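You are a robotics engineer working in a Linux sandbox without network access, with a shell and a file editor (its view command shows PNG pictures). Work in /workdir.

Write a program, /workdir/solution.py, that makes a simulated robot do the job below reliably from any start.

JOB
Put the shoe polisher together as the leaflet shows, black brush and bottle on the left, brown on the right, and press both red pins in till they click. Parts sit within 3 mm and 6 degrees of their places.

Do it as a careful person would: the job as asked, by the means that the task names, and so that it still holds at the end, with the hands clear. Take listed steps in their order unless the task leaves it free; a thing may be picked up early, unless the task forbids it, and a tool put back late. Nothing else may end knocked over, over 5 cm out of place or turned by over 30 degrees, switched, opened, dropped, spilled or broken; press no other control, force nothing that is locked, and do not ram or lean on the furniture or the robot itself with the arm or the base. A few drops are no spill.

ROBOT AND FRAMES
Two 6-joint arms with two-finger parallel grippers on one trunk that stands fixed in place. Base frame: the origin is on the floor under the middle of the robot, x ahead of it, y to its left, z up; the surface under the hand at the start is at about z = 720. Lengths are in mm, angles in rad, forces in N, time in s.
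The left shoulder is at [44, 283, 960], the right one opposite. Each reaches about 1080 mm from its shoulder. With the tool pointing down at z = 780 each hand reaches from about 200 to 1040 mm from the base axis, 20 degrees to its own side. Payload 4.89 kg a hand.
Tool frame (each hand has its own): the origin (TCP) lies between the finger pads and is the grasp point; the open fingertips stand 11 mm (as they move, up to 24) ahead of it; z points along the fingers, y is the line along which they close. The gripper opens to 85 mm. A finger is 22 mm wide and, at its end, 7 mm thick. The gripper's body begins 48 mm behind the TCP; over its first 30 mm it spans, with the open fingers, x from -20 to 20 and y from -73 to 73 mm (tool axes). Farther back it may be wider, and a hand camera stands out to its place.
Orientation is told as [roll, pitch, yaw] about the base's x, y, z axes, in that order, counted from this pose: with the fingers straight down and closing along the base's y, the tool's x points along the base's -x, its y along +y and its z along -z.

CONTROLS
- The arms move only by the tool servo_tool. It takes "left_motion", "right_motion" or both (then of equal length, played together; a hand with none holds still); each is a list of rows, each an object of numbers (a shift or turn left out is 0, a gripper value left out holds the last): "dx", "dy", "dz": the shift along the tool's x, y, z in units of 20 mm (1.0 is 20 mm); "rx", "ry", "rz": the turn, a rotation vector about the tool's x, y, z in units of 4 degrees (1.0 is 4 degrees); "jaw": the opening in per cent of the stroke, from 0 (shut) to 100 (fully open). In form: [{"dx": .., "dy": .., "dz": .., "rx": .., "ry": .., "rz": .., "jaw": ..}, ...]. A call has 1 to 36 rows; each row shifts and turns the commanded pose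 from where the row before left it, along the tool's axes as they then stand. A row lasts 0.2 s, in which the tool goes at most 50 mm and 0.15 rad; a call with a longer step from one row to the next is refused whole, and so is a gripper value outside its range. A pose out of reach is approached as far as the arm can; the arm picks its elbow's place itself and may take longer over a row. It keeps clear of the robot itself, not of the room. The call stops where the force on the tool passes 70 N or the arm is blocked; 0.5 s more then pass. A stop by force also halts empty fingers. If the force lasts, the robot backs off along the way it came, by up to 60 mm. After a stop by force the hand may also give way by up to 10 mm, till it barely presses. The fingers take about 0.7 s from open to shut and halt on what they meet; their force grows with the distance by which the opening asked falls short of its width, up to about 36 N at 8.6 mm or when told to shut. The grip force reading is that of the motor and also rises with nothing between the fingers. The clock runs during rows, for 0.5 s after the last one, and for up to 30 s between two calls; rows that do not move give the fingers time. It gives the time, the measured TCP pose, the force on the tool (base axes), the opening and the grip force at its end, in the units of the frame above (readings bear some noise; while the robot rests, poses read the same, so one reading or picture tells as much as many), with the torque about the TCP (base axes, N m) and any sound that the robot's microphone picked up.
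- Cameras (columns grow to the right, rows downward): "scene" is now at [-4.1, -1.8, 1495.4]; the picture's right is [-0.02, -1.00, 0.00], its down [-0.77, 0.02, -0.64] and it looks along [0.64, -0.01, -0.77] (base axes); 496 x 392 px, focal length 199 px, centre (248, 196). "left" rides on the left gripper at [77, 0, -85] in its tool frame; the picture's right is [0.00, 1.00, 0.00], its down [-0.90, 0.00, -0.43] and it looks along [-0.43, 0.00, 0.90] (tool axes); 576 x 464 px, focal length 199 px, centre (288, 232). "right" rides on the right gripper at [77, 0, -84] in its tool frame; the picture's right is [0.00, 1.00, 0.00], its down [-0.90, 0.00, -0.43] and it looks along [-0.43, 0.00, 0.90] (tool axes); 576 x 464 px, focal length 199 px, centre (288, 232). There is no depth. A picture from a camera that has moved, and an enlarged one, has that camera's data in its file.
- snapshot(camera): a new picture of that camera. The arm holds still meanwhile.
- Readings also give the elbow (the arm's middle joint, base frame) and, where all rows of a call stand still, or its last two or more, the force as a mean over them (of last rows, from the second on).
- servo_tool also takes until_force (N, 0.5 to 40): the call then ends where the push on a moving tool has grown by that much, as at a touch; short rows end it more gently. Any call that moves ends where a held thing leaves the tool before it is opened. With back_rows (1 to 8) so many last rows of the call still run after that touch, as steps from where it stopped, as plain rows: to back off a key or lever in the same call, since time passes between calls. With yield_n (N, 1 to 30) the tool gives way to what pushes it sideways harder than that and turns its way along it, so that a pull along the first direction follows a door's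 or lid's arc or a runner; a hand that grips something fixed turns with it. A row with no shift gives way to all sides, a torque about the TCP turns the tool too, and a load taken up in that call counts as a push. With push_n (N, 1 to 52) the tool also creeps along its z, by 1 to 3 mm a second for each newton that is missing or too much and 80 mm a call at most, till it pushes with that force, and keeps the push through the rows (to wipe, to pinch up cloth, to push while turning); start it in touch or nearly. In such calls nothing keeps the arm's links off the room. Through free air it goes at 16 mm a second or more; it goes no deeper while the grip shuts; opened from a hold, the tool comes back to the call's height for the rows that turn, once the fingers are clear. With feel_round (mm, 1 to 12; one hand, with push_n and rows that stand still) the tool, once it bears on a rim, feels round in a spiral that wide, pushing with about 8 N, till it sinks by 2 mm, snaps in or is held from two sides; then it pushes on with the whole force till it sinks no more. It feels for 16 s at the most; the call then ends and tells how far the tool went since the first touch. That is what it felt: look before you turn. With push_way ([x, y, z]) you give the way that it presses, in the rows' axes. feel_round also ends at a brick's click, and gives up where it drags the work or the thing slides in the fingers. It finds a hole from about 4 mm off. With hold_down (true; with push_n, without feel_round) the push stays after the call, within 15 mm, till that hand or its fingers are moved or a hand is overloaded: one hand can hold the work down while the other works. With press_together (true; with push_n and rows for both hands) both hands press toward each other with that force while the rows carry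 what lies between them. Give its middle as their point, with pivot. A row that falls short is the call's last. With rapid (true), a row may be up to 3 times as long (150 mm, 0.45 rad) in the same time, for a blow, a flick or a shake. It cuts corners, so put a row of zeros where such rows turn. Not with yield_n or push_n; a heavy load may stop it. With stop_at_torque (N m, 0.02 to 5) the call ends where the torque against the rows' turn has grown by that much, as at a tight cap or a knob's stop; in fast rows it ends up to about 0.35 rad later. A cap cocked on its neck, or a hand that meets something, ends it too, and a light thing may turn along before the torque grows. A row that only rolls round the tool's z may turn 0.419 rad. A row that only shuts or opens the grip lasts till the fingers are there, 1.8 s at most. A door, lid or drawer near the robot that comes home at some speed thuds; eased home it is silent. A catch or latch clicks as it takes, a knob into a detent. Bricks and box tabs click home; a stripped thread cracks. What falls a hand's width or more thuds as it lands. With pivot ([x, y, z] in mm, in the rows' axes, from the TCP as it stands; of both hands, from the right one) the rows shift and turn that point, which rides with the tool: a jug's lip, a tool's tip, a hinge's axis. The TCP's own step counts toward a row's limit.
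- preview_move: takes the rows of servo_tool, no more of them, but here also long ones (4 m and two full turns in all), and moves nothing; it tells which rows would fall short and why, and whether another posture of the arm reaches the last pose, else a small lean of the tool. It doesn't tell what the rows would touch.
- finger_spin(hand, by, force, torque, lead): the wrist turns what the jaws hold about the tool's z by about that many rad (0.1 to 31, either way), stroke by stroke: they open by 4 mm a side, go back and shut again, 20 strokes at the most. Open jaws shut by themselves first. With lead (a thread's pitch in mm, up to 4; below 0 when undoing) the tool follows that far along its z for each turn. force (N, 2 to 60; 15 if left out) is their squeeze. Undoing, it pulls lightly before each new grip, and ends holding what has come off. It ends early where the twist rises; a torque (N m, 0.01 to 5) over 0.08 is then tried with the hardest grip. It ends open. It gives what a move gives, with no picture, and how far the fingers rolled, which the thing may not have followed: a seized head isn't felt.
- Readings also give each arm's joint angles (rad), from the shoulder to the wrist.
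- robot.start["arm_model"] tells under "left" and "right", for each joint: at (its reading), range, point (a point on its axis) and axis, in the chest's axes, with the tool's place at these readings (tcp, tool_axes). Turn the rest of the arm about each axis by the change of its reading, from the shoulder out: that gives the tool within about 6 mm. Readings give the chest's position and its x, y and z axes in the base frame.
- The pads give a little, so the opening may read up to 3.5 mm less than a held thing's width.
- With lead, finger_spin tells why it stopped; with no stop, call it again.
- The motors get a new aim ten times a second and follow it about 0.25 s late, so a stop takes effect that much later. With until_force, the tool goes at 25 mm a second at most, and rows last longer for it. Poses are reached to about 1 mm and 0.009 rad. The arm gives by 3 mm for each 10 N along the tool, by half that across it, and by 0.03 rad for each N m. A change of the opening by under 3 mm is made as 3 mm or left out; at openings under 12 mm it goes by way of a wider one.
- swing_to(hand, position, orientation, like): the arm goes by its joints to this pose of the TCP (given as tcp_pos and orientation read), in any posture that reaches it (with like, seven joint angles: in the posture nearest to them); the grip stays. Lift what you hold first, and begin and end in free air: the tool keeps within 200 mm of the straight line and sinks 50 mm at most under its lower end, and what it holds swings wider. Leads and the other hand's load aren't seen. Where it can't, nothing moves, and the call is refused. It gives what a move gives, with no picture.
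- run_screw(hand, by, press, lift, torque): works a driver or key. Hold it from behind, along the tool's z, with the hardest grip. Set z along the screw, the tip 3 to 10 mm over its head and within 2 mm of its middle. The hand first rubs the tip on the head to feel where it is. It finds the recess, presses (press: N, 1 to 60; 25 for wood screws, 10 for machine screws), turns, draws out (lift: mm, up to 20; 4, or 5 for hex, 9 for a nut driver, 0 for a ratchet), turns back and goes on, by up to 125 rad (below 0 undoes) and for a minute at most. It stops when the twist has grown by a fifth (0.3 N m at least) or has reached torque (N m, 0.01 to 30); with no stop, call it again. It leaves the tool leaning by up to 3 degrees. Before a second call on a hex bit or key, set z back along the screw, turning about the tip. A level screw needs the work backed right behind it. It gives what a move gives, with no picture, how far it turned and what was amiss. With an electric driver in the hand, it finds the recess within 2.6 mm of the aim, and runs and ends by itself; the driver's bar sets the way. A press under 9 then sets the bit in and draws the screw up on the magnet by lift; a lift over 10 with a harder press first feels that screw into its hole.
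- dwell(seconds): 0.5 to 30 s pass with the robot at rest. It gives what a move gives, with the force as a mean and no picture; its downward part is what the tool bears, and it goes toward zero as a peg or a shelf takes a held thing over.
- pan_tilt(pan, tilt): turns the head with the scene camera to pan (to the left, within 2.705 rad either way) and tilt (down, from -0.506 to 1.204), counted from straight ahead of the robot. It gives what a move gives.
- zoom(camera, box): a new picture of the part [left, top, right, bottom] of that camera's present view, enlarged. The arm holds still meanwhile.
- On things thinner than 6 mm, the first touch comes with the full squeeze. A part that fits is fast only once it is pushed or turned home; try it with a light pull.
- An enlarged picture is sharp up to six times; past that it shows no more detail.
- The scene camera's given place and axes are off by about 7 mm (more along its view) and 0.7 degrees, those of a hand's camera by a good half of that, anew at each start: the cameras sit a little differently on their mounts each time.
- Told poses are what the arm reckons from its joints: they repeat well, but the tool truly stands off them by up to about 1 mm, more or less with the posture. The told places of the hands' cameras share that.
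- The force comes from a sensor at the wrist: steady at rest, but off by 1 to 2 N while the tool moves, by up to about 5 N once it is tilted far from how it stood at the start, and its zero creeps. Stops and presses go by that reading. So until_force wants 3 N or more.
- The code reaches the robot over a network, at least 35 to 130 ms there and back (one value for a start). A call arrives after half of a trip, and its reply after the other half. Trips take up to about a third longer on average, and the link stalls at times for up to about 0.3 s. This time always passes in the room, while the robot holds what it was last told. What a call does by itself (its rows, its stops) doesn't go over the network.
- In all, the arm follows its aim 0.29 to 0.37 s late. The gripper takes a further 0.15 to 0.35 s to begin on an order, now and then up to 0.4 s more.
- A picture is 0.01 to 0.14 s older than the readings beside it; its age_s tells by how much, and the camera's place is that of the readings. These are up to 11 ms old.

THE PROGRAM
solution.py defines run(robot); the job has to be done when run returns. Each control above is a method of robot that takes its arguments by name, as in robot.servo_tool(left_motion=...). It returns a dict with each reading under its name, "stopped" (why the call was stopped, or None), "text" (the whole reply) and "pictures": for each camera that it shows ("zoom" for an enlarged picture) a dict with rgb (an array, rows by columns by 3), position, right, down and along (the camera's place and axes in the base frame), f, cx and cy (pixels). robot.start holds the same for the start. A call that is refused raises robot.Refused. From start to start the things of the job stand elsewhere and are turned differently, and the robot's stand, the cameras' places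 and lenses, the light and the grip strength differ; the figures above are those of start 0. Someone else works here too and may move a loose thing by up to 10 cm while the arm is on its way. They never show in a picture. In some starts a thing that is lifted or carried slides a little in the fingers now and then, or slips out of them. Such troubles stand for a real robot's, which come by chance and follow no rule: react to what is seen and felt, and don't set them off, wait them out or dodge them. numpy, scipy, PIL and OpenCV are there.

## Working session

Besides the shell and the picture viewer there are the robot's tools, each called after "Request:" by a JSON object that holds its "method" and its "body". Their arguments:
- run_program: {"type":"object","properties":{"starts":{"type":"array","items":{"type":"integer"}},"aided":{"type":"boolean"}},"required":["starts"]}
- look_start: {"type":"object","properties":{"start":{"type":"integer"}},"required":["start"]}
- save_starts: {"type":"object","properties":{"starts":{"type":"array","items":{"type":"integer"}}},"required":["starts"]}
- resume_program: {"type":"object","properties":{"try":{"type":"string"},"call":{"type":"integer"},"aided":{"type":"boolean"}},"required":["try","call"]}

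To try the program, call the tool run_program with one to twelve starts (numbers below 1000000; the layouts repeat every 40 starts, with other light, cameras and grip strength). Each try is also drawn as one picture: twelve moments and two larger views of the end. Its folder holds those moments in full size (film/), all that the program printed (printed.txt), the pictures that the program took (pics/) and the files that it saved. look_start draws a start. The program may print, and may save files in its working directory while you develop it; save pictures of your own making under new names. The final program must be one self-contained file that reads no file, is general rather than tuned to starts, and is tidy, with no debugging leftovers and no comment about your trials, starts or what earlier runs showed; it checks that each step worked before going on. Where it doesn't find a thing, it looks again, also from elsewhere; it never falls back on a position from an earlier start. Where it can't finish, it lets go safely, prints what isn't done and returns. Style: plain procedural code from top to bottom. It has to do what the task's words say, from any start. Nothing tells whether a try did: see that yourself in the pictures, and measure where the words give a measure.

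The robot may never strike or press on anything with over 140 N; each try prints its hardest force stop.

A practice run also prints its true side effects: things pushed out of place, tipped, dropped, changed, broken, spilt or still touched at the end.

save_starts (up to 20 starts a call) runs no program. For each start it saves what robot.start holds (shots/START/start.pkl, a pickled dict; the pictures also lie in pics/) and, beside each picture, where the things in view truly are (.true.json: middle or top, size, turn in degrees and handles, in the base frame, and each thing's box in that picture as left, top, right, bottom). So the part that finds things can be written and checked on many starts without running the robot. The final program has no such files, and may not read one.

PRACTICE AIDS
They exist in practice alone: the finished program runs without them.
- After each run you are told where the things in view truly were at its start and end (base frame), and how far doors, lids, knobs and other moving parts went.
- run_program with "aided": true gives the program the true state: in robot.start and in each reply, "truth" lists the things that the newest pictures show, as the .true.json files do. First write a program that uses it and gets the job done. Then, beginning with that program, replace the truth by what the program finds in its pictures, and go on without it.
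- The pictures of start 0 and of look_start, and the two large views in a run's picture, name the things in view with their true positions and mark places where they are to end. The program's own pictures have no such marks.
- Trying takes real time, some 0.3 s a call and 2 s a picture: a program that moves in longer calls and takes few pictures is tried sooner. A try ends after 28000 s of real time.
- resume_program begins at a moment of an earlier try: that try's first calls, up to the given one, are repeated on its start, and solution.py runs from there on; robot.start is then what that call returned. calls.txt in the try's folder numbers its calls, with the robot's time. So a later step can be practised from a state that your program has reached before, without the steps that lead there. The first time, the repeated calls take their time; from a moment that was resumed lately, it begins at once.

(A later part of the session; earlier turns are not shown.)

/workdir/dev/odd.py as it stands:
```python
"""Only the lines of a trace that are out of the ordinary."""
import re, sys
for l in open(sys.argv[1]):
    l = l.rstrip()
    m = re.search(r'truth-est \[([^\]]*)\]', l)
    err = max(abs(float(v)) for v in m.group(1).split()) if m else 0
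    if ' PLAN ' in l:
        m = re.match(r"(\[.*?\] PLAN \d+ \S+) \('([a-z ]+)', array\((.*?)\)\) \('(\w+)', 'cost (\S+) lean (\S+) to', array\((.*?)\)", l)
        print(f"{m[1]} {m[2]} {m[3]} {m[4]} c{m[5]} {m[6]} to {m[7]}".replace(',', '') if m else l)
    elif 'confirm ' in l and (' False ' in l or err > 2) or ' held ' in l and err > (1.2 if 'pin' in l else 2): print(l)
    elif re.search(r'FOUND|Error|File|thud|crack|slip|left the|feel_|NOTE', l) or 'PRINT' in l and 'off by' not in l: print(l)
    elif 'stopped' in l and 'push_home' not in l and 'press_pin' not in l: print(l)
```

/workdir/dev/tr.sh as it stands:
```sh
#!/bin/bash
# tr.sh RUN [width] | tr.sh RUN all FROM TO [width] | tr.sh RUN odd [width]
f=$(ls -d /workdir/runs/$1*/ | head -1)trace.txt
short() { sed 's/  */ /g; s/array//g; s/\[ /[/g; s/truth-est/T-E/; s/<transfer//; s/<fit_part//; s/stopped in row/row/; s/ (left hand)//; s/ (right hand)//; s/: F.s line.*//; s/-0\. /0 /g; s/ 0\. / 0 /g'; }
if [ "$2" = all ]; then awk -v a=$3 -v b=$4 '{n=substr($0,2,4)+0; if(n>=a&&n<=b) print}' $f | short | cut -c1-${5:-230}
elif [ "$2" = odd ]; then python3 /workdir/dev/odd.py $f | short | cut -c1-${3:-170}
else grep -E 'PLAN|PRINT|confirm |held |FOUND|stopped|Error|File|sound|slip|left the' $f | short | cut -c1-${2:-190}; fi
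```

```bash
cd /workdir && for s in 53 54 57 58; do echo "=== $s"; dev/tr.sh 028_start$s odd 150 | grep -v "feel_height\|NOTE calib\|PLAN.* c[01]\.\|PLAN.*c-0\|PLAN.*pin.* c2" ; done
```

```text
=== 53
[57 97.8] FOUND 54.1s missing {'post': 1, 'stand': 1}
[153 310.1] held brown brush change [-0.4 -0.3 0 ] [2.9 -1.4 1.5] (T-E [0.4 2.2 0.3] tilt 89)
[298 601.2] NOTE no plan 9 flange
[298 601.2] NOTE look again flange [-221.3 -481.3 10.7] 0.58 loosen<assemble<_run_code
[302 620.3] confirm flange [113, 114] False mark 0.13 [-221.3 -481.3 10.7] moved [0. 0 0.] axis [87. 49. 7.] (T-E [221.3 327.3 55.3] tilt 90)
[304 624.0] confirm flange [113, 114, 115] False mark 0.17 [-221.3 -481.3 10.7] moved [0. 0 0.] axis [87. 49. 7.] (T-E [221.3 327.3 55.3] tilt 90)
[304 624.0] NOTE forget None ['flange'] look_again<loosen<assemble
[308 632.0] NOTE search 0
[319 655.1] FOUND 3.5s missing {}
[423 877.5] r bring_home<carry_out 2 rows push_=6 feel_=2.5 p [-7.8 -185.9 97.7] miss [0.1 -0.5 -8.3] F [-0.9, -1.0, 1.5] gap 13.6 the right tool went
[595 1201.1] NOTE memory 375 MB cpu 139
=== 54
[55 96.0] FOUND 38.8s missing {'stand': 1}
[437 875.4] held pin change [0.1 0 1.1] [-0.3 1.3 0.2] (T-E [-0.5 -0.2 1.7] tilt 2)
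[456 910.1] confirm black bottle [156, 157] True mark 0.72 [-140.2 181. 39.3] moved [-0.4 0.5 1.4] axis [0 0 100.] (T-E [0.2 -1. -2.3] tilt 0)
[512 1020.7] PLAN 16 0.2s guard [153. -206.5 15.4] right c3.5 56/0 to [38. -116. 74.]
[569 1131.4] PLAN 18 0.3s guard [-139.7 30.2 6.9] left c2.0 54/10 to [38. 116. 74.]
[599 1196.2] NOTE memory 341 MB cpu 115
=== 57
[58 98.4] FOUND 56.0s missing {'post': 1, 'stand': 1}
[253 507.2] NOTE look again pin [-56.3 417.2 6.6] 0.46 keep_watch<assemble<_run_code
[334 684.0] confirm flange [120, 121] False mark 0.00 [0.2 -154.6 66.1] moved [0. 0 0.] axis [0. -100. 0.] (T-E [-0.2 0.6 -0.1] tilt 90)
[538 1078.4] NOTE memory 377 MB cpu 125
=== 58
[58 98.3] FOUND 54.0s missing {'stand': 1}
[124 247.6] NOTE look again black brush [95.3 334. 43.1] 0.00 transfer<carry_out<assemble
[128 253.9] confirm black brush [52, 53] True mark 0.49 [94.1 365.8 40.8] moved [-1.2 31.8 -2.4] axis [-31. -94. 14.] (T-E [0.9 -1.8 2.2] tilt 44)
[132 259.7] NOTE look again buff [94.8 401.9 42.3] 0.24 keep_watch<assemble<_run_code
[140 273.6] confirm black brush [59, 60] True mark 0.54 [94.7 364.7 39.4] moved [0.7 -1.1 -1.4] axis [8. -22. 97.] (T-E [0.3 -0.7 3.6] tilt 44)
[144 278.9] NOTE no plan 4 black brush
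[144 278.9] NOTE shove False ['black brush'] loosen<assemble<_run_code
[144 278.9] NOTE shove False ['buff'] loosen<assemble<_run_code
[144 278.9] NOTE shove False ['flange'] loosen<assemble<_run_code
[144 278.9] NOTE shove False ['spacer'] loosen<assemble<_run_code
[144 278.9] NOTE look again black brush [94.7 364.7 39.4] 0.36 loosen<assemble<_run_code
[148 288.8] NOTE look again buff [95.2 411.2 43.3] 0.74 loosen<assemble<_run_code
[152 300.1] NOTE look again flange [-15. 340.4 17.9] 0.59 loosen<assemble<_run_code
[156 307.9] NOTE look again spacer [-15.1 390.4 12.5] 0.82 loosen<assemble<_run_code
[160 317.1] NOTE second_opinion
[160 317.1] NOTE search 1
[185 359.6] FOUND 13.3s missing {'black brush': 1}
[188 359.6] PLAN 5 0.2s black brush [95.3 363.9 42.5] left c4.3 2/45 to [0. 97. 66.]
[199 389.6] NOTE look again black brush [95.5 363.9 42.1] 0.00 transfer<carry_out<assemble
[207 399.5] NOTE look again buff [95.5 411.3 43.5] 0.19 keep_watch<assemble<_run_code
[211 409.7] PLAN 6 0.2s black brush [107.7 363.9 23.6] left c5.0 44/45 to [0. 97. 66.]
[239 463.8] confirm black brush [101, 102] True mark 0.48 [0 94.8 66.7] moved [0. -0.1 -1.7] axis [0 100. -3.] (T-E [0. 2.2 -0.7] tilt 90)
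[350 682.3] PLAN 11 0.1s buff [94.9 452.5 12.2] left c4.6 31/45 to [0. 139. 66.]
[360 702.1] NOTE lay_down
[362 710.0] l lay_down<carry_out 14 rows until=5 p [93.3 426.3 31.2] miss [-0.1 0.7 1.3] F [-0.7, -0.2, 1.2] gap 73.5 row 14
[365 714.3] NOTE look again buff [94.7 454.3 13.9] 0.00 transfer<carry_out<assemble
[374 730.8] PLAN 12 0.1s buff [95.2 458.8 11.4] left c4.7 34/45 to [0. 139. 66.]
[437 863.2] NOTE look again flange [-14.9 -340.2 18.4] 0.00 transfer<carry_out<assemble
[441 871.4] confirm flange [169, 170] True mark 0.56 [-11.1 -324. 8.7] moved [3.9 16.2 -9.7] axis [-5. 12. 99.] (T-E [0.1 3. 1.3] tilt 20)
[445 876.1] PLAN 15 9.2s flange [-11.1 -324. 8.7] right c3.2 59/25 to [0. -154. 66.]
[476 954.5] confirm pin [183, 184] True mark 0.75 [-110.6 371.5 6.5] moved [1.8 0.6 -0.5] axis [-99. -12. -2.] (T-E [-2.4 -0.8 0.3] tilt 90)
[489 985.5] l bring_home<carry_out 2 rows push_=6 feel_=2.5 p [-8.8 184.3 97.4] miss [-0.3 0.1 -8.1] F [-0.7, 0.3, 0.4] gap 13.5 the left tool went si
[738 1468.1] NOTE memory 371 MB cpu 162
```

```bash
cd /workdir && dev/tr.sh 028_start58 all 113 124 170 | grep -v "look "; echo; dev/tr.sh 028_start58 all 427 437 170| grep -v "look "; echo; dev/tr.sh 028_start52 all 570 595 170| grep -v "look "; echo; dev/tr.sh 028_start59 all 534 565 170| grep -v "look "
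```

```text
[113 229.8] watch 2 gu89 gu86 bu74 bu62 bl71 br77 bl65 br79 sp82 sp85 pi77 pi70 fl57 fl69
[113 229.8] PLAN 2 0.2s ('black brush', ([94.9, 335. , 44. ])) ('left', 'cost 0.7 lean 1/0 to', ([0., 97., 66.]), 'grip', ([0., 0., 45.]), 46, 37, '')
[114 234.4] l travel<side_view<approach 17 rows jaw46 p [94.3 396.2 192. ] miss [-0.4 0 1.4] F [-0.6, -0.1, -0.2] gap 46.5 
[116 236.2] l travel<approach 5 rows jaw46 p [94.6 332.5 144.1] miss [-0.2 0.1 0.1] F [-0.5, 0.1, 0.0] gap 46.5 
[117 236.2] confirm black brush [50, 51] True mark 0.65 [95.3 334. 43.1] moved [0.4 -1. -0.9] axis [-1. -100. -1.] (T-E [-0.3 1. -0.1] tilt 90)
[118 237.3] l take<carry_out 1 rows jaw46 p [95. 333.4 123.8] miss [-0.2 -0.1 0.7] F [-0.3, 0.2, -0.1] gap 46.5 
[119 239.0] l take<carry_out 5 rows until=6 p [95.3 333.5 96.8] miss [0. -0.1 0.7] F [-0.5, 0.1, 0.4] gap 46.5 
[120 240.5] l take<carry_out 4 rows until=6 p [95.2 333.5 88.6] miss [-0.1 -0.2 0.5] F [-0.4, -0.1, 0.1] gap 46.5 
[121 242.8] l set_jaw<take 5 rows jaw0 p [95.2 333.5 88.7] miss [-0.1 -0.2 0.6] F [-0.5, -0.4, 0.2] gap 30.0 
[123 246.5] l take<carry_out 6 rows until=20 p [94.8 333.7 118.3] miss [-0.4 0 0.2] F [-0.2, -0.1, -0.5] gap 0.0 
[124 247.6] l take<carry_out 2 rows p [94.4 333.6 172.9] miss [-0.8 0.2 -0.4] F [-0.7, -0.2, -0.5] gap 0.0 

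[427 846.4] r travel<side_view<approach 15 rows jaw53 p [-79.6 -364.1 135.2] miss [0.3 -0.5 0.3] F [-0.4, -0.4, 0.2] gap 53.2 
[429 848.2] r travel<approach 5 rows jaw53 p [-14.4 -359.6 90.4] miss [0.4 -0.4 0.3] F [-0.7, -0.9, 0.0] gap 53.2 
[430 848.2] confirm flange [167, 168] True mark 0.79 [-14.9 -340.2 18.4] moved [-0.2 0.2 -0.1] axis [2. -100. 0.] (T-E [-0.1 0.2 -0.4] tilt 90)
[431 853.2] r take<carry_out 1 rows jaw53 p [-14.5 -357.7 72. ] miss [0.1 0 0 ] F [0.3, 0.0, 0.5] gap 53.2 
[432 855.0] r take<carry_out 5 rows until=6 p [-14.4 -355.1 45.4] miss [0.3 -0.6 0.2] F [-0.4, -0.3, 0.6] gap 53.2 
[433 856.5] r take<carry_out 4 rows until=6 p [-14.4 -353.9 37.1] miss [0.3 -0.4 -0.1] F [0.4, -0.4, 0.7] gap 53.2 
[434 858.8] r set_jaw<take 5 rows jaw0 p [-14.4 -353.9 37.3] miss [0.3 -0.4 0.1] F [-0.1, -0.4, 1.0] gap 36.8 
[436 862.1] r take<carry_out 6 rows until=20 p [-14.7 -353.9 67.2] miss [0 -0.4 0 ] F [0.1, -0.3, -0.4] gap 0.0 
[437 863.2] r take<carry_out 2 rows p [-14.7 -360.3 121.2] miss [-0.1 -0.2 -0.6] F [0.3, -0.3, 0.2] gap 0.0 

[571 1122.3] watch 19 gu87 gu79 bl64 br70
[571 1122.3] PLAN 19 0.2s ('guard', ([-139.8, 240.4, 7. ])) ('left', 'cost 1.6 lean 45/20 to', ([38., 116., 74.]), 'grip', ([-31.8, 0 , 66.9]), 52, 48, '')
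[572 1128.8] l travel<side_view<approach 22 rows jaw52 p [-204.7 99.6 102.2] miss [-0.1 0 -0.1] F [2.0, 0.9, 0.5] gap 51.9 
[574 1130.5] l travel<approach 5 rows jaw52 p [-139.7 131.4 69.8] miss [0 -0.1 -0.6] F [2.0, 0.2, 0.1] gap 51.9 
[575 1130.5] confirm guard [205, 206] True mark 0.84 [-139.3 240.4 7.5] moved [0.5 0 0.4] axis [0. -90. 43.] (T-E [-0.7 0.6 -0.5] tilt 65)
[576 1131.6] l take<carry_out 1 rows jaw52 p [-139.2 146. 57.4] miss [-0.3 0 0 ] F [1.9, 0.5, -0.1] gap 51.9 
[577 1133.4] l take<carry_out 5 rows until=6 p [-138.9 165.5 38.6] miss [0.2 0.4 0.4] F [2.2, 0.6, 0.5] gap 51.9 
[578 1134.8] l take<carry_out 4 rows until=6 p [-138.9 171. 32.3] miss [0.1 0.3 -0.2] F [2.0, 0.6, 0.3] gap 51.9 
[579 1137.1] l set_jaw<take 5 rows jaw0 p [-138.9 171. 32.3] miss [0.1 0.3 -0.2] F [1.7, 0.5, 0.4] gap 36.0 
[581 1140.6] l take<carry_out 6 rows until=20 p [-139.2 171.1 62. ] miss [-0.1 0.4 -0.5] F [2.0, 0.6, -0.1] gap 0.0 
[582 1141.7] l take<carry_out 2 rows p [-139.4 132.8 100.9] miss [-0.5 0.8 -0.2] F [2.1, 0.6, 0.3] gap 0.0 
[583 1143.6] l travel<go_to_see<peek 6 rows jaw85 p [-140.1 150.8 125.3] miss [-0.5 0.2 0.5] F [0.9, 0.2, -0.1] gap 85.3 
[585 1147.6] l travel<go_to_see<peek 16 rows jaw85 p [-225.7 236.8 124.8] miss [-0.6 0.1 0 ] F [0.1, -0.4, -0.3] gap 85.3 
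[586 1147.6] confirm guard [207, 208] True mark 0.88 [-139.8 240.6 6.9] moved [-0.4 0.2 -0.5] axis [-2. -90. 43.] (T-E [-0.2 -0.6 0.1] tilt 65)
[587 1151.9] l travel<park<head_views 17 rows p [-198.9 671.3 367.5] miss [-0.5 1.4 -2.6] F [0.0, 0.1, -1.0] gap 85.3 
[588 1152.9] l travel<park<head_views 2 rows p [-198.9 670. 369.8] miss [-0.5 0.1 -0.3] F [0.1, -0.1, -0.8] gap 85.3 
[591 1152.9] watch 20 gu88 gu81 bl64 br69
[591 1152.9] PLAN 20 0.2s ('guard', ([-139.8, 240.6, 6.9])) ('left', 'cost 1.6 lean 44/20 to', ([38., 116., 74.]), 'grip', ([31.8, 0 , 66.9]), 52, 48, '')
[592 1159.5] l travel<side_view<approach 22 rows jaw52 p [-209.5 101.9 105.1] miss [-1.5 -0.4 1.9] F [2.1, 0.4, 0.2] gap 52.5 
[594 1161.3] l travel<approach 5 rows jaw52 p [-142.1 132. 72.6] miss [0.1 -0.5 1. ] F [1.5, 0.9, -0.1] gap 52.5 
[595 1161.3] confirm guard [212, 213] True mark 0.91 [-139.7 241.2 7.4] moved [0. 0.6 0.5] axis [-2. -90. 43.] (T-E [-0.3 -1.2 -0.4] tilt 65)

[534 1078.3] watch 16 gu82 gu87 bl68 br72
[534 1078.3] PLAN 16 4.2s ('guard', ([185.7, 86.5, 2. ])) ('left', 'cost 2.4 lean 11/15 to', ([-140. , 90. , 7.7]), 'grip', ([59.4, 0 , 33.8]), 76, 72, '')
[535 1088.8] l travel<side_view<approach 26 rows jaw76 p [86.7 123.2 121.7] miss [0.6 0.5 -0.3] F [-0.6, -0.1, 0.8] gap 76.5 
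[537 1090.6] l travel<approach 5 rows jaw76 p [113.9 64.6 77.4] miss [0.2 1.1 -0.2] F [-0.3, 0.0, 0.7] gap 76.5 
[538 1090.6] confirm guard [186, 187] True mark 0.88 [186.7 86.5 1.4] moved [1. 0 -0.6] axis [89. 28. 36.] (T-E [0.3 -0.5 0.6] tilt 69)
[539 1091.7] l take<carry_out 1 rows jaw76 p [118.7 65.1 57.5] miss [0.4 -0.2 0.1] F [0.0, -0.4, 0.6] gap 76.5 
[540 1093.6] l take<carry_out 5 rows until=6 p [123.7 67.2 30.4] miss [0.4 0.4 -0.5] F [-0.3, -0.6, 0.7] gap 76.5 
[541 1095.1] l take<carry_out 4 rows until=6 p [125.7 67.2 23. ] miss [0.9 -0.1 -0.1] F [-0.4, -0.2, 1.1] gap 76.5 
[542 1097.6] l set_jaw<take 6 rows jaw0 p [125.8 67.1 27. ] miss [0.7 -0.2 3.9] F [0.1, -1.3, 5.2] gap 60.0 
[544 1101.0] l take<carry_out 6 rows until=20 p [125.9 67.2 53. ] miss [0.8 -0.1 -0.1] F [-0.3, -0.5, 0.4] gap 0.0 
[545 1102.1] l take<carry_out 2 rows p [115.5 64.4 106.3] miss [0.5 0.2 -0.6] F [-0.4, -0.3, 0.8] gap 0.0 
[546 1106.3] l travel<go_to_see<peek 17 rows jaw85 p [148.5 161.9 118.8] miss [0.7 -0.4 0 ] F [0.0, 0.4, 0.8] gap 85.1 
[548 1108.6] l travel<go_to_see<peek 7 rows jaw85 p [116.9 130.9 119. ] miss [0.5 0.2 0.2] F [-0.6, 0.4, 0.6] gap 85.1 
[549 1108.6] confirm guard [188, 189] True mark 0.79 [187.9 85.6 1.4] moved [1.3 -0.9 0.1] axis [90. 27. 35.] (T-E [1.1 0.4 0.6] tilt 69)
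[550 1114.3] l travel<park<head_views 24 rows p [-398.9 621.4 370.8] miss [0.5 0.4 -0.9] F [0.5, -0.2, 0.3] gap 85.1 
[553 1114.3] watch 17 gu82 gu89 bl69 br74
[553 1114.3] PLAN 17 7.2s ('guard', ([187.9, 85.6, 1.4])) ('left', 'cost 4.7 lean 10/15 to', ([-20. , 390. , 7.7]), 'grip', ([59.4, 0 , 33.8]), 76, 72, '')
[554 1127.8] l travel<side_view<approach 26 rows jaw76 p [91.1 123.4 122.9] miss [0.4 -0.4 0.1] F [-0.4, 0.0, 0.7] gap 76.0 
[556 1129.6] l travel<approach 5 rows jaw76 p [116.9 63.4 78.6] miss [-0.1 -0.6 0.3] F [-0.3, -0.2, 0.6] gap 76.0 
[557 1129.6] confirm guard [193, 194] True mark 0.87 [188.4 86.2 1.8] moved [0.5 0.6 0.4] axis [90. 27. 35.] (T-E [0.6 -0.2 0.2] tilt 69)
[558 1130.8] l take<carry_out 1 rows jaw76 p [121.1 64.4 59.1] miss [0.5 -0.6 0.6] F [-0.1, -0.2, 0.6] gap 76.0 
[559 1132.7] l take<carry_out 5 rows until=6 p [126.1 66.2 32.5] miss [0.8 -0.4 0.6] F [0.0, -0.2, 0.5] gap 76.0 
[560 1134.2] l take<carry_out 4 rows until=6 p [127. 66.3 24.3] miss [0.3 -0.8 0.2] F [-0.2, 0.0, 0.2] gap 76.0 
[561 1136.7] l set_jaw<take 6 rows jaw0 p [127.3 66.4 26.8] miss [0.6 -0.5 2.7] F [-0.5, -0.2, 3.9] gap 60.0 
[562 1138.9] l take<carry_out 7 rows until=20 p [126.7 66.6 54.3] miss [0 -0.3 -1.9] F [-0.2, -0.2, -0.6] gap 60.0 
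[563 1145.6] l travel<line_up<bring_home 30 rows p [47. 389.5 43.6] miss [1.2 -0.5 -0.4] F [0.8, -0.2, -0.5] gap 60.0 
[564 1147.2] l line_up<bring_home 4 rows p [46.2 389.6 35.5] miss [0.4 -0.4 -0.5] F [1.4, -0.3, -0.6] gap 60.0 
[565 1149.0] l push_home<bring_home 4 rows until=5 p [46.7 389.6 26.5] miss [0.9 -0.4 1.5] F [1.2, -0.4, 0.4] gap 60.0 row 4
```

```bash
cd /workdir && cat src/15_shapes.py src/30_fit.py; cat src/*.py | awk 'length>120' | wc -l; cat src/*.py | awk 'length>130' | wc -l; python3 -m pyflakes --version 2>&1 | head -1
```

```text
# ---------------------------------------------------------------- shapes

# Ranges of log(red / green), log(blue / green) and log(brightness) in a picture that is balanced on the mat.
COLOURS = {
    'green': ((-3, -0.2), (-1, -0.03), (-4, 2)),
    'red': ((0.75, 4), (-0.6, 0.3), (-2, 2)),
    'yellow': ((-0.05, 0.45), (-4, -0.55), (-1.2, 2)),
    'black': ((-0.3, 0.2), (-0.3, 0.2), (-5, -0.75)),
    'grey': ((-0.12, 0.12), (-0.15, 0.09), (-2.5, 0.1)),
    'brown': ((0.32, 0.8), (-0.9, -0.15), (-3, 0.1)),
    'white': ((-0.11, 0.12), (-0.27, 0.03), (-0.5, 2)),
    'wood': ((0.1, 0.33), (-0.6, -0.18), (-0.8, 2)),
    'blue': ((-2, -0.2), (0.27, 2), (-3, 2)),
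    'metal': ((-0.12, 0.13), (-0.22, 0.08), (-0.5, 2)),
}
MAT_COLOUR = vec(95, 115, 135)
# Marks for how well a shape fits the pictures.
FAIR, SURE = 0.5, 0.68
SLAB_ANGLES = np.radians(np.arange(0, 180, 15))
SLABS = np.vstack([np.c_[np.cos(SLAB_ANGLES), np.sin(SLAB_ANGLES), 0 * SLAB_ANGLES], Z])
SPOKES = np.array([turn(Z, angle) @ X + sign * Z for angle in range(15, 360, 30) for sign in (1, -1)])
ALONG_Y = turn(X, -90)


def block(centre, half, colour='black', radius=0.0, axes=np.eye(3)):
    """A box rounded about its z. One without height is only a line drawn on a face."""
    return {'pose': frame(centre, axes), 'half': vec(*half), 'radius': radius, 'colour': list(COLOURS).index(colour)}


def rod(low, high, radius, colour='black', base=np.eye(4)):
    return block(apply(base, Z * (low + high) / 2), (radius, radius, abs(high - low) / 2), colour, radius, base[:3, :3])


def outline(piece, spacing):
    """Points round a block's waist with their outward normals and the length that each stands for."""
    radius, core = piece['radius'], piece['half'][:2] - piece['radius']
    rows = []
    for quarter in range(4):
        normal = turn(Z, 90 * quarter)[:2, 0]
        ahead = vec(-normal[1], normal[0])
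        length = 2 * abs(core @ ahead)
        count = int(np.ceil(length / spacing - 0.3)) + (length > 1)
        rows += [[*(normal * (abs(core @ normal) + radius) + ahead * length * ((k + 0.5) / count - 0.5)),
                  *normal, length / count] for k in range(count)]
        count = int(np.ceil(1.57 * radius / spacing)) + 2 * (radius > 0)
        for k in range(count):
            spoke = turn(Z, 90 * (quarter + (k + 0.5) / count))[:2, 0]
            rows.append([*(core * (normal + ahead) + radius * spoke), *spoke, 1.57 * radius / count])
    rows = np.array(rows)
    return np.c_[rows[:, :2], 0 * rows[:, 0]], np.c_[rows[:, 2:4], 0 * rows[:, 0]], rows[:, 4]


def levels(half, spacing):
    count = int(np.ceil(2 * half / spacing))
    return (np.arange(count) + 0.5) * 2 * half / max(count, 1) - half


def block_edges(piece, spacing):
    """Rows of point, tangent and the normals of the two faces that meet there."""
    height = piece['half'][2]
    points, normals, _ = outline(piece, spacing if height else spacing / 2)
    up = np.tile(Z, (len(points), 1))
    tangents = np.cross(up, normals)
    if height == 0:
        return np.stack([points, tangents, up, up], 1)
    rows = [np.stack([points + sign * height * up, tangents, normals, sign * up], 1) for sign in (1, -1)]
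    radius, core = piece['radius'], piece['half'] - piece['radius']
    sweep = 10 if radius else 90
    for angle in np.arange(sweep / 2, 360, sweep):
        spoke, before, after = (turn(Z, angle + part * sweep)[:, 0] for part in (0, -0.5, 0.5))
        rows += [[[core * np.sign(spoke) + radius * spoke + Z * z, Z, before, after]] for z in levels(height, spacing)]
    return np.vstack(rows)


def block_skin(piece, spacing):
    """Surface points, their normals and the area that each stands for."""
    (points, normals, lengths), half = outline(piece, spacing), piece['half']
    heights = levels(half[2], spacing)
    rows = [np.c_[points + Z * z, normals, lengths * 2 * half[2] / len(heights)] for z in heights]
    face = np.array([[x, y, 0] for x in levels(half[0], spacing) for y in levels(half[1], spacing)])
    area = 4 * half[0] * half[1] / len(face)
    face = face[np.linalg.norm(np.maximum(abs(face[:, :2]) - half[:2] + piece['radius'], 0), axis=1) <= piece['radius']]
    rows += [np.c_[face + sign * half[2] * Z, np.tile([0, 0, sign, area], (len(face), 1))] for sign in (1, -1)]
    return np.vstack(rows)


def solids(blocks, pose=np.eye(4)):
    """Each block as the space between 13 pairs of planes."""
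    blocks = [piece for piece in blocks if piece['half'][2] > 0]
    places = np.array([pose @ piece['pose'] for piece in blocks])
    half = np.array([piece['half'] for piece in blocks])
    radius = np.array([[piece['radius']] for piece in blocks])
    axes = places[:, :3, :3].transpose(0, 2, 1)
    corners = (half - radius * (1, 1, 0))[:, None] * np.sign(SPOKES) + radius[:, None] * SPOKES * (1, 1, 0)
    return {'centre': places[:, :3, 3], 'normals': SLABS @ axes, 'support': (half - radius) @ abs(SLABS).T + radius,
            'corners': corners @ axes + places[:, None, :3, 3], 'size': np.linalg.norm(half, axis=1)}


def join(groups):
    return {key: np.concatenate([group[key] for group in groups]) for key in groups[0]}


def slab_distance(across):
    side, end = across[..., :-1].max(-1), across[..., -1]
    return np.where((side > 0) & (end > 0), np.hypot(side, end), np.maximum(side, end))


def distances(group, points):
    """How far each point is from each solid; below zero inside."""
    offsets = np.einsum('nkj,nj->nk', group['normals'], group['centre'])
    across = (points @ group['normals'].reshape(-1, 3).T).reshape(len(points), *offsets.shape) - offsets
    return slab_distance(abs(across) - group['support'])


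def distance(group, points):
    return distances(group, points).min(1)


def cloud(points):
    """Points in small bunches, for a quick test against solids."""
    bunches = [points]
    while len(bunches[0]) > 40:
        bunches = [half for bunch in bunches
                   for half in np.array_split(bunch[np.argsort(bunch[:, np.ptp(bunch, axis=0).argmax()])], 2)]
    bunches = np.array([np.resize(bunch, bunches[0].shape) for bunch in bunches])
    middles = (bunches.max(1) + bunches.min(1)) / 2
    return {'bunches': bunches, 'middles': middles, 'radii': np.linalg.norm(bunches - middles[:, None], axis=2).max(1)}


def clearance(group, points, pose, within):
    """The least distance of a cloud at a pose from the solids, but no more than `within`."""
    middles = apply(pose, points['middles'])
    near = (cdist(middles, group['centre']) - points['radii'][:, None]).min(0) < group['size'] + within
    group = {key: values[near] for key, values in group.items()}
    bunch, solid = np.nonzero(distances(group, middles) - points['radii'][:, None] < within)
    offsets = apply(pose, points['bunches'][bunch]) - group['centre'][solid, None]
    across = abs(offsets @ group['normals'][solid].transpose(0, 2, 1)) - group['support'][solid, None]
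    return float(slab_distance(across).min(initial=within))


def hidden(group, points, eye):
    """Which points lie behind a solid as seen from the eye."""
    rays, centres = points - eye, group['centre'] - eye
    closest = np.clip(rays @ centres.T / (rays ** 2).sum(1)[:, None], 0, 1)[..., None] * rays[:, None]
    ray, solid = np.nonzero(np.linalg.norm(closest - centres, axis=2) < group['size'])
    normals = group['normals'][solid]
    pace = np.einsum('nkj,nj->nk', normals, rays[ray])
    pace = np.where(abs(pace) < 1e-6, 1e-6, pace)
    middle, half = np.einsum('nkj,nj->nk', normals, centres[solid]) / pace, (group['support'][solid] - 0.4) / abs(pace)
    enter, leave = (middle - half).max(1), (middle + half).min(1)
    return np.bincount(ray, (leave > enter) & (enter < 1) & (enter > 0), len(points)) > 0


def shape(blocks, spacing, rests=(np.eye(3),), bevel=0.0, **facts):
    """What looking and planning need to know of a thing made of blocks; rests are the ways it can lie.

    It is told by the colours of its first `telltale` blocks, may stand turned by `sway` degrees either way,
    and counts as found from the mark `least` on. A fit from a good guess has a `lead` over the others.
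    """
    edges, skin = [], []
    for piece in blocks:
        others = [other for other in blocks if other is not piece and other['half'][2] > 0]
        axes, flat = piece['pose'][:3, :3], piece['half'][2] == 0
        rows = block_edges(piece, spacing) @ axes.T
        rows[:, 0] += piece['pose'][:3, 3]
        edges.append(rows[distance(solids(others), rows[:, 0]) > 1.1] if others and not flat else rows)
        if not flat:
            rows = block_skin(piece, spacing)
            rows = np.c_[apply(piece['pose'], rows[:, :3]), rows[:, 3:6] @ axes.T, rows[:, 6],
                         np.full(len(rows), piece['colour'])]
            skin.append(rows[distance(solids(others), rows[:, :3]) > 0.1] if others else rows)
    edges, skin = np.vstack(edges), np.vstack(skin)
    hull = np.vstack([edges[:, 0], skin[:, :3]])
    edges[:, 0] -= bevel * (edges[:, 2] + edges[:, 3]) * ((edges[:, 2] * edges[:, 3]).sum(1) < 0.5)[:, None]
    rng = np.random.default_rng(0)
    return {'telltale': 1, 'sway': 180, 'least': FAIR, 'lead': 0.04, **facts, 'blocks': blocks, 'edges': edges, 'skin': skin,
            'hull': hull[ConvexHull(hull).vertices], 'cloud': cloud(hull),
            'few edges': rng.permutation(edges)[:250].astype(np.float32),
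            'few skin': rng.permutation(skin)[:170].astype(np.float32),
            'rests': [frame(-Z * (hull @ axes[2]).min(), axes) for axes in rests],
            'size': np.linalg.norm(hull, axis=1).max()}


# The polisher's own frame is the frame of the whole job: origin on the mat under its middle, y along the shaft.
SHAFT_HEIGHT, COLLAR, SHAFT_END = 66.0, 74.0, 179.5
PIN_HOLE, WELL, SOCKET = vec(0, 166.5, 71.8), vec(0, 29, 96.1), vec(62, 116, 30)
GUARD_MIDDLE = vec(-24, 0, 61)
MAT = block((-10, 0, -4.5), (180, 450, 4.5))
PLATE = block((0, 0, 6), (80, 175, 6), 'grey', 18)
TABLE = block((0, 0, -59), (1500, 1500, 50))


def ring_shape(radius, thickness, colour, spacing, foot, hub=0):
    half, faces = thickness / 2, [frame(axes=turn(X, angle)) for angle in (0, 180)]
    blocks = [rod(-half, half, radius, colour)] + [rod(-half - 0.2, half + 0.2, hub, 'wood')] * (hub > 0)
    blocks += [rod(half, half, circle, base=face) for face in faces for circle in (6.3, hub) if circle]
    return shape(blocks, spacing, (ALONG_Y, np.eye(3)), 0.25, kind='ring', radius=radius, thickness=thickness,
                 foot=foot, lead=0.25 if hub else 0.04)


def cradle(form, pose):
    """The wooden frame round the foot of a ring that stands on its rim, as a list of solids."""
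    if form['kind'] != 'ring' or abs(pose[2, 2]) > 0.5 or pose[2, 3] > form['radius'] + 5:
        return []
    ahead = unit(np.cross(pose[:3, 2], Z))
    return [solids([block((*pose[:2, 3], form['foot'][2]), form['foot'], axes=np.c_[ahead, np.cross(Z, ahead), Z])])]


def bottle_shape(colour):
    return shape([rod(-37, -24, 17, colour), rod(-24, 4, 17, 'white'), rod(4, 16, 17, colour),
                  rod(16, 37.5, 10, colour)], 7, (np.eye(3), ALONG_Y), 0.25, kind='bottle', telltale=2)


def guard_shape():
    bends = np.array([[0, 0, 18], [0, 0, 86], [-7.5, 0, 99], [-22, 0, 106], [-52.3, 0, 106]]) - GUARD_MIDDLE
    plates = [block((a + b) / 2, (1.8, 43.8, np.linalg.norm(b - a) / 2), 'green', axes=swing(Z, unit(b - a)))
              for a, b in zip(bends, bends[1:])]
    return shape(plates + [block(vec(0, 0, 9) - GUARD_MIDDLE, (4, 30, 9), 'green'),
                           block(vec(-38.3, 0, 114.6) - GUARD_MIDDLE, (7, 18, 7), 'green')], 10,
                 (turn(Y, -65), np.eye(3), turn(Y, 90), turn(X, 90), turn(X, -90)), kind='guard')


def polisher_shape():
    blocks = [block((0, 0, 54), (55, 60, 42), 'green', 15), PLATE]
    for side in (1, -1):
        shaft = frame(Z * SHAFT_HEIGHT, turn(X, -90 * side))
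        blocks += [rod(60, 63, 20, 'metal', shaft), rod(63, COLLAR, 13, 'metal', shaft),
                   rod(COLLAR, SHAFT_END - 3, 6, 'metal', shaft), rod(SHAFT_END, SHAFT_END, 3.3, base=shaft),
                   block(SOCKET * (1, side, 0) + Z * 21, (10.8, 36.8, 9), 'metal'),
                   block(SOCKET * (1, side, 1), (4.5, 30.5, 0)), rod(0, 0, 2.4, base=frame(PIN_HOLE * (1, side, 1))),
                   rod(0, 0, 17.5, base=frame(WELL * (1, side, 1))), rod(0, 0, 23, base=frame(WELL * (1, side, 1)))]
    return shape(blocks, 11, kind='polisher', sway=40, least=0.42)


def gripper_shape(opening):
    """The hand in its tool frame, as blocks."""
    tip, inner = fingertip(opening), opening / 2
    blocks = [block((0, 0, -75), (20, 42, 27)), rod(-250, -102, 39), block((82, 0, -101), (18, 15, 17)),
              block((45, 0, -108), (20, 15, 8)), block((-42, 0, -103), (13, 20, 19))]
    for side in (1, -1):
        blocks += [block((0, side * (inner + 3.5), tip - 18.75), (11, 3.5, 18.75)),
                   block((0, side * (inner + 10.2), tip - 22), (11, 3.3, 16)),
                   block((0, side * (inner + 17), tip - 48), (15, 14, 10)),
                   block((0, side * (inner / 4 + 53), -62 - inner / 2), (12, 12, 12)),
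                   block((0, side * (inner / 2 + 36), tip / 2 - 74), (19.5, 15 + inner / 8, tip / 2 + 16))]
    return blocks


def fingertip(opening):
    """How far the fingertips stand ahead of the TCP."""
    return np.sqrt(57.15 ** 2 - (opening / 2 - 5.2) ** 2) - 32.3


SHAPES = {
    'polisher': polisher_shape(),
    'flange': ring_shape(19, 8, 'metal', 5, (23, 11, 5)),
    'black brush': ring_shape(44.5, 30, 'black', 8, (35, 22, 5), 22),
    'brown brush': ring_shape(44.5, 30, 'brown', 8, (35, 22, 5), 22),
    'spacer': ring_shape(13, 16, 'yellow', 5, (17, 15, 3)),
    'buff': ring_shape(43, 22, 'white', 8, (34, 18, 4)),
    'pin': shape([rod(-8, 8, 7, 'red'), rod(-27.5, -8, 1.75, 'metal')], 3, (ALONG_Y, turn(X, 180)), 0.25, kind='pin'),
    'black bottle': bottle_shape('black'),
    'brown bottle': bottle_shape('brown'),
    'guard': guard_shape(),
    'post': shape([rod(-11, 11, 7.5, 'wood'), rod(11, 11, 2.4)], 4, kind='fixture'),
    'stand': shape([block((0, 0, 0), (10.5, 36.5, 8), 'wood'), block((0, 0, 8), (4.7, 30.7, 0))], 7, kind='fixture'),
    'bowl': shape([rod(0, 25, 64, 'blue'), rod(-25, 0, 52, 'blue')], 14, kind='fixture', least=0.3),
    'nail brush': shape([block((0, 0, 12), (18, 50, 8), 'red', 5), block((0, 0, -8), (15, 46, 12))], 10, kind='fixture'),
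    'leaflet': shape([block((0, 0, 0), (152, 210, 1.5), 'white')], 24, (turn(Y, -60),), kind='fixture', sway=20),
}


# ---------------------------------------------------------------- pictures

EDGE_BINS = 8
SLOPE_UNIT = 4000


def per_cent(maps):
    return np.array([np.rint(100 * layer).astype(np.int8) for layer in maps])


def likeness(rgb):
    """For each colour, how well every pixel fits it, from -1 to 1."""
    bluish = (rgb[..., 2] > 1.25 * rgb[..., 0] + 3) & (rgb[..., 2] > 1.08 * rgb[..., 1])
    mat = np.median(rgb[bluish], 0) if bluish.mean() > 0.04 else MAT_COLOUR
    red, green, blue = cv2.split(cv2.GaussianBlur(rgb, (0, 0), 0.8) * (MAT_COLOUR / mat).astype(np.float32) + 6)
    traits = np.log(red / green), np.log(blue / green), np.log((red + green + blue) / 360)
    return [np.clip(np.min([np.minimum(trait - low, high - trait) / softness for trait, (low, high), softness
                            in zip(traits, ranges, (0.04, 0.04, 0.2))], 0), -1, 1) for ranges in COLOURS.values()]


def optics(camera, picture, scale=1.0):
    """The camera of a picture."""
    axes = np.array([picture['right'], picture['down'], picture['along']]).T
    return {'camera': camera, 'told': frame(picture['position'], Rotation.from_matrix(axes).as_matrix()),
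            'f': scale * picture['f'], 'centre': scale * vec(picture['cx'], picture['cy']) - 0.5,
            'limit': np.rint(scale * vec(*np.shape(picture['rgb'])[1::-1])) - 1}


def develop(camera, picture, scale=1.0):
    """Turns a picture into a view: its camera, its colours, its gradients and its edge strength by direction."""
    rgb = cv2.resize(np.asarray(picture['rgb'], np.float32), None, fx=scale, fy=scale, interpolation=cv2.INTER_AREA)
    soft = cv2.GaussianBlur(np.sqrt(rgb + 4), (0, 0), 1.0)
    slope = [cv2.Sobel(soft, -1, *order, ksize=1, scale=0.5) for order in ((1, 0), (0, 1))]
    xx, xy, yy = ((slope[a] * slope[b]).sum(2) for a, b in ((0, 0), (0, 1), (1, 1)))
    across = [np.sqrt(np.maximum(c * c * xx + 2 * c * s * xy + s * s * yy, 0))
              for c, s in ((float(np.cos(a)), float(np.sin(a))) for a in np.arange(EDGE_BINS) * np.pi / EDGE_BINS)]
    edges = [np.clip((across[k] - 2 * across[k - EDGE_BINS // 2] - 0.1) / 0.4, 0, 1) for k in range(EDGE_BINS)]
    return {**optics(camera, picture, scale), 'slope': [(SLOPE_UNIT * layer).astype(np.int16) for layer in slope],
            'edges': per_cent(edges), 'colours': per_cent(likeness(rgb)), 'screens': []}


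def viewpoint(view):
    return inv(state['base'][view['camera']]) @ view['told'] @ state['mount'][view['camera']]


def project(view, points):
    """Pixels of points that are given in the camera's frame."""
    return view['centre'] + view['f'] * points[..., :2] / np.maximum(points[..., 2:], 1)


def in_picture(view, pixels, margin=3):
    return ((pixels > margin) & (pixels < view['limit'] - margin)).all(-1)


def lookup(maps, layer, pixels):
    columns, rows = (np.clip(np.rint(pixels[..., k]), 0, maps.shape[2 - k] - 1).astype(int) for k in (0, 1))
    return maps[layer, rows, columns].astype(np.float32)


def blurred(maps, sigma):
    return np.array([cv2.GaussianBlur(layer.astype(np.float32), (0, 0), sigma) for layer in maps])


def showing(edges, eyes):
    """Edges that show from an eye: outlines, and sharp creases between two faces that are seen."""
    first, second = (eyes @ edges[:, k].T > (edges[:, k] * edges[:, 0]).sum(1) for k in (2, 3))
    smooth = abs((edges[:, 2] * edges[:, 3]).sum(-1) - 0.9) < 0.095
    return (first != second) | (first & second & ~smooth)


def edge_normals(points, tangents):
    """Directions across edges in the picture, from points and tangents in the camera's frame."""
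    along = tangents[..., :2] * points[..., 2:] - points[..., :2] * tangents[..., 2:]
    return unit(along[..., ::-1] * (-1, 1))


def edge_bins(normals):
    return np.rint(np.arctan2(normals[..., 1], normals[..., 0]) * EDGE_BINS / np.pi).astype(int) % EDGE_BINS


def visible_edges(form, pose, view, others):
    """The edges of a shape at a pose that nothing hides in this view."""
    camera = viewpoint(view)
    eye = camera[:3, 3]
    edges = form['edges'][showing(form['edges'], apply(inv(pose), eye))]
    points = apply(pose, edges[:, 0])
    seen = apply(inv(camera), points)
    free = in_picture(view, project(view, seen)) & (seen[:, 2] > 25)
    screens = join([solids(form['blocks'], pose)] + others + view['screens'])
    free[free] = ~hidden(screens, points[free], eye)
    return edges[free]


# ---------------------------------------------------------------- fitting shapes to edges

def best_shift(view, pixels, normals, span):
    """The shift in the picture, up to span pixels, that lays an outline on the most edges."""
    step = max(1.0, span / 24)
    steps = np.arange(-span, span + 0.1, step)
    shifts = np.stack(np.meshgrid(steps, steps), -1).reshape(-1, 2)
    hits = lookup(blurred(view['edges'], 1.2 * step), edge_bins(normals), pixels + shifts[:, None]).mean(1)
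    return shifts[np.argmax(hits * (1 - 0.15 * ((shifts / span) ** 2).sum(1)))]


def nearest_edges(view, pixels, normals, reach):
    """For each point, how far along its normal the likeliest edge lies, and whether there is one."""
    spread = np.linspace(-1, 1, 25)
    probes = (pixels[:, None] + (reach[:, None] * spread)[..., None] * normals[:, None]).astype(np.float32)
    dx, dy = (cv2.remap(layer, probes[..., 0], probes[..., 1], cv2.INTER_CUBIC) / SLOPE_UNIT for layer in view['slope'])
    nx, ny = normals[:, 0, None, None], normals[:, 1, None, None]
    across, along = np.linalg.norm(dx * nx + dy * ny, axis=2), np.linalg.norm(dy * nx - dx * ny, axis=2)
    before, here, after = across[:, :-2], across[:, 1:-1], across[:, 2:]
    peaks = (here > before) & (here >= after) & (here > 0.13) & (here > 1.5 * along[:, 1:-1])
    pick = np.arange(len(pixels)), (peaks * np.minimum(here, 0.8) * np.exp(-1.2 * spread[1:-1] ** 2)).argmax(1)
    fraction = 0.5 * (before - after)[pick] / np.minimum((before - 2 * here + after)[pick], -1e-6)
    return reach * (spread[1:-1][pick[1]] + np.clip(fraction, -1, 1) / 12), peaks[pick]


def nudge(values):
    return frame(values[:3], exp(np.radians(values[3:6])))


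def fit(form, pose, views, doubt, others=(), span=0.0, reaches=(3, 2, 1.2, 0.8), basis=np.eye(4), mount_doubt=None):
    """Moves a shape till its edges lie on those in the views.

    doubt tells how far the pose may be off, in mm and degrees about the basis (a frame of the shape).
    With span, each view is first searched that many mm around. With mount_doubt the camera's seat is
    fitted as well. Returns the pose, the share of edge points that found their edge, and the seat's change.
    """
    doubt = np.maximum(np.r_[doubt, mount_doubt or ()], 1e-3)
    values, support = np.zeros(len(doubt)), 0.0
    cameras = [inv(viewpoint(view)) for view in views]

    def moved(x):
        return pose @ basis @ nudge(x) @ inv(basis), nudge(x[6:]) if mount_doubt else np.eye(4)

    def misses(x):
        placed, seat = moved(x)
        return np.concatenate([((project(view, apply(inv(seat) @ camera @ placed, points)) - targets) * weights).sum(1)
                               for view, camera, points, targets, weights in matches])

    for stage, reach in enumerate(reaches):
        placed, seat = moved(values)
        matches, total = [], 0
        for view, camera in zip(views, cameras):
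            edges = visible_edges(form, placed, view, list(others))
            if len(edges) < 6:
                continue
            into = inv(seat) @ camera @ placed
            seen = apply(into, edges[:, 0])
            pixels, normals = project(view, seen), edge_normals(seen, edges[:, 1] @ into[:3, :3].T)
            scale = view['f'] / seen[:, 2]
            if span and stage == 0:
                pixels = pixels + best_shift(view, pixels, normals, span * np.median(scale))
            offsets, found = nearest_edges(view, pixels, normals, np.maximum(reach * scale, 2.0))
            weights = normals / np.maximum(0.3 * reach * scale, 0.5)[:, None]
            matches.append((view, camera, edges[found, 0], (pixels + offsets[:, None] * normals)[found], weights[found]))
            total += len(edges)
        if total == 0:
            return pose, 0.0, np.eye(4)
        for _ in range(2):
            miss = misses(values)
            slopes = np.stack([(misses(values + 1e-3 * step) - miss) / 1e-3 for step in np.eye(len(values))], 1)
            change = np.zeros(len(values))
            for repeat in range(8):
                trust = 0.25 / (1 + (miss + slopes @ change) ** 2) if repeat else np.full(len(miss), 0.1)
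                change = -np.linalg.solve(slopes.T @ (slopes * trust[:, None]) + np.diag(doubt ** -2),
                                          slopes.T @ (trust * miss) + values / doubt ** 2)
            values = values + change
        support = np.sum(abs(misses(values)) < 2) / total
    placed, seat = moved(values)
    return placed, support, seat


28
0
python3.13: No module named pyflakes
```

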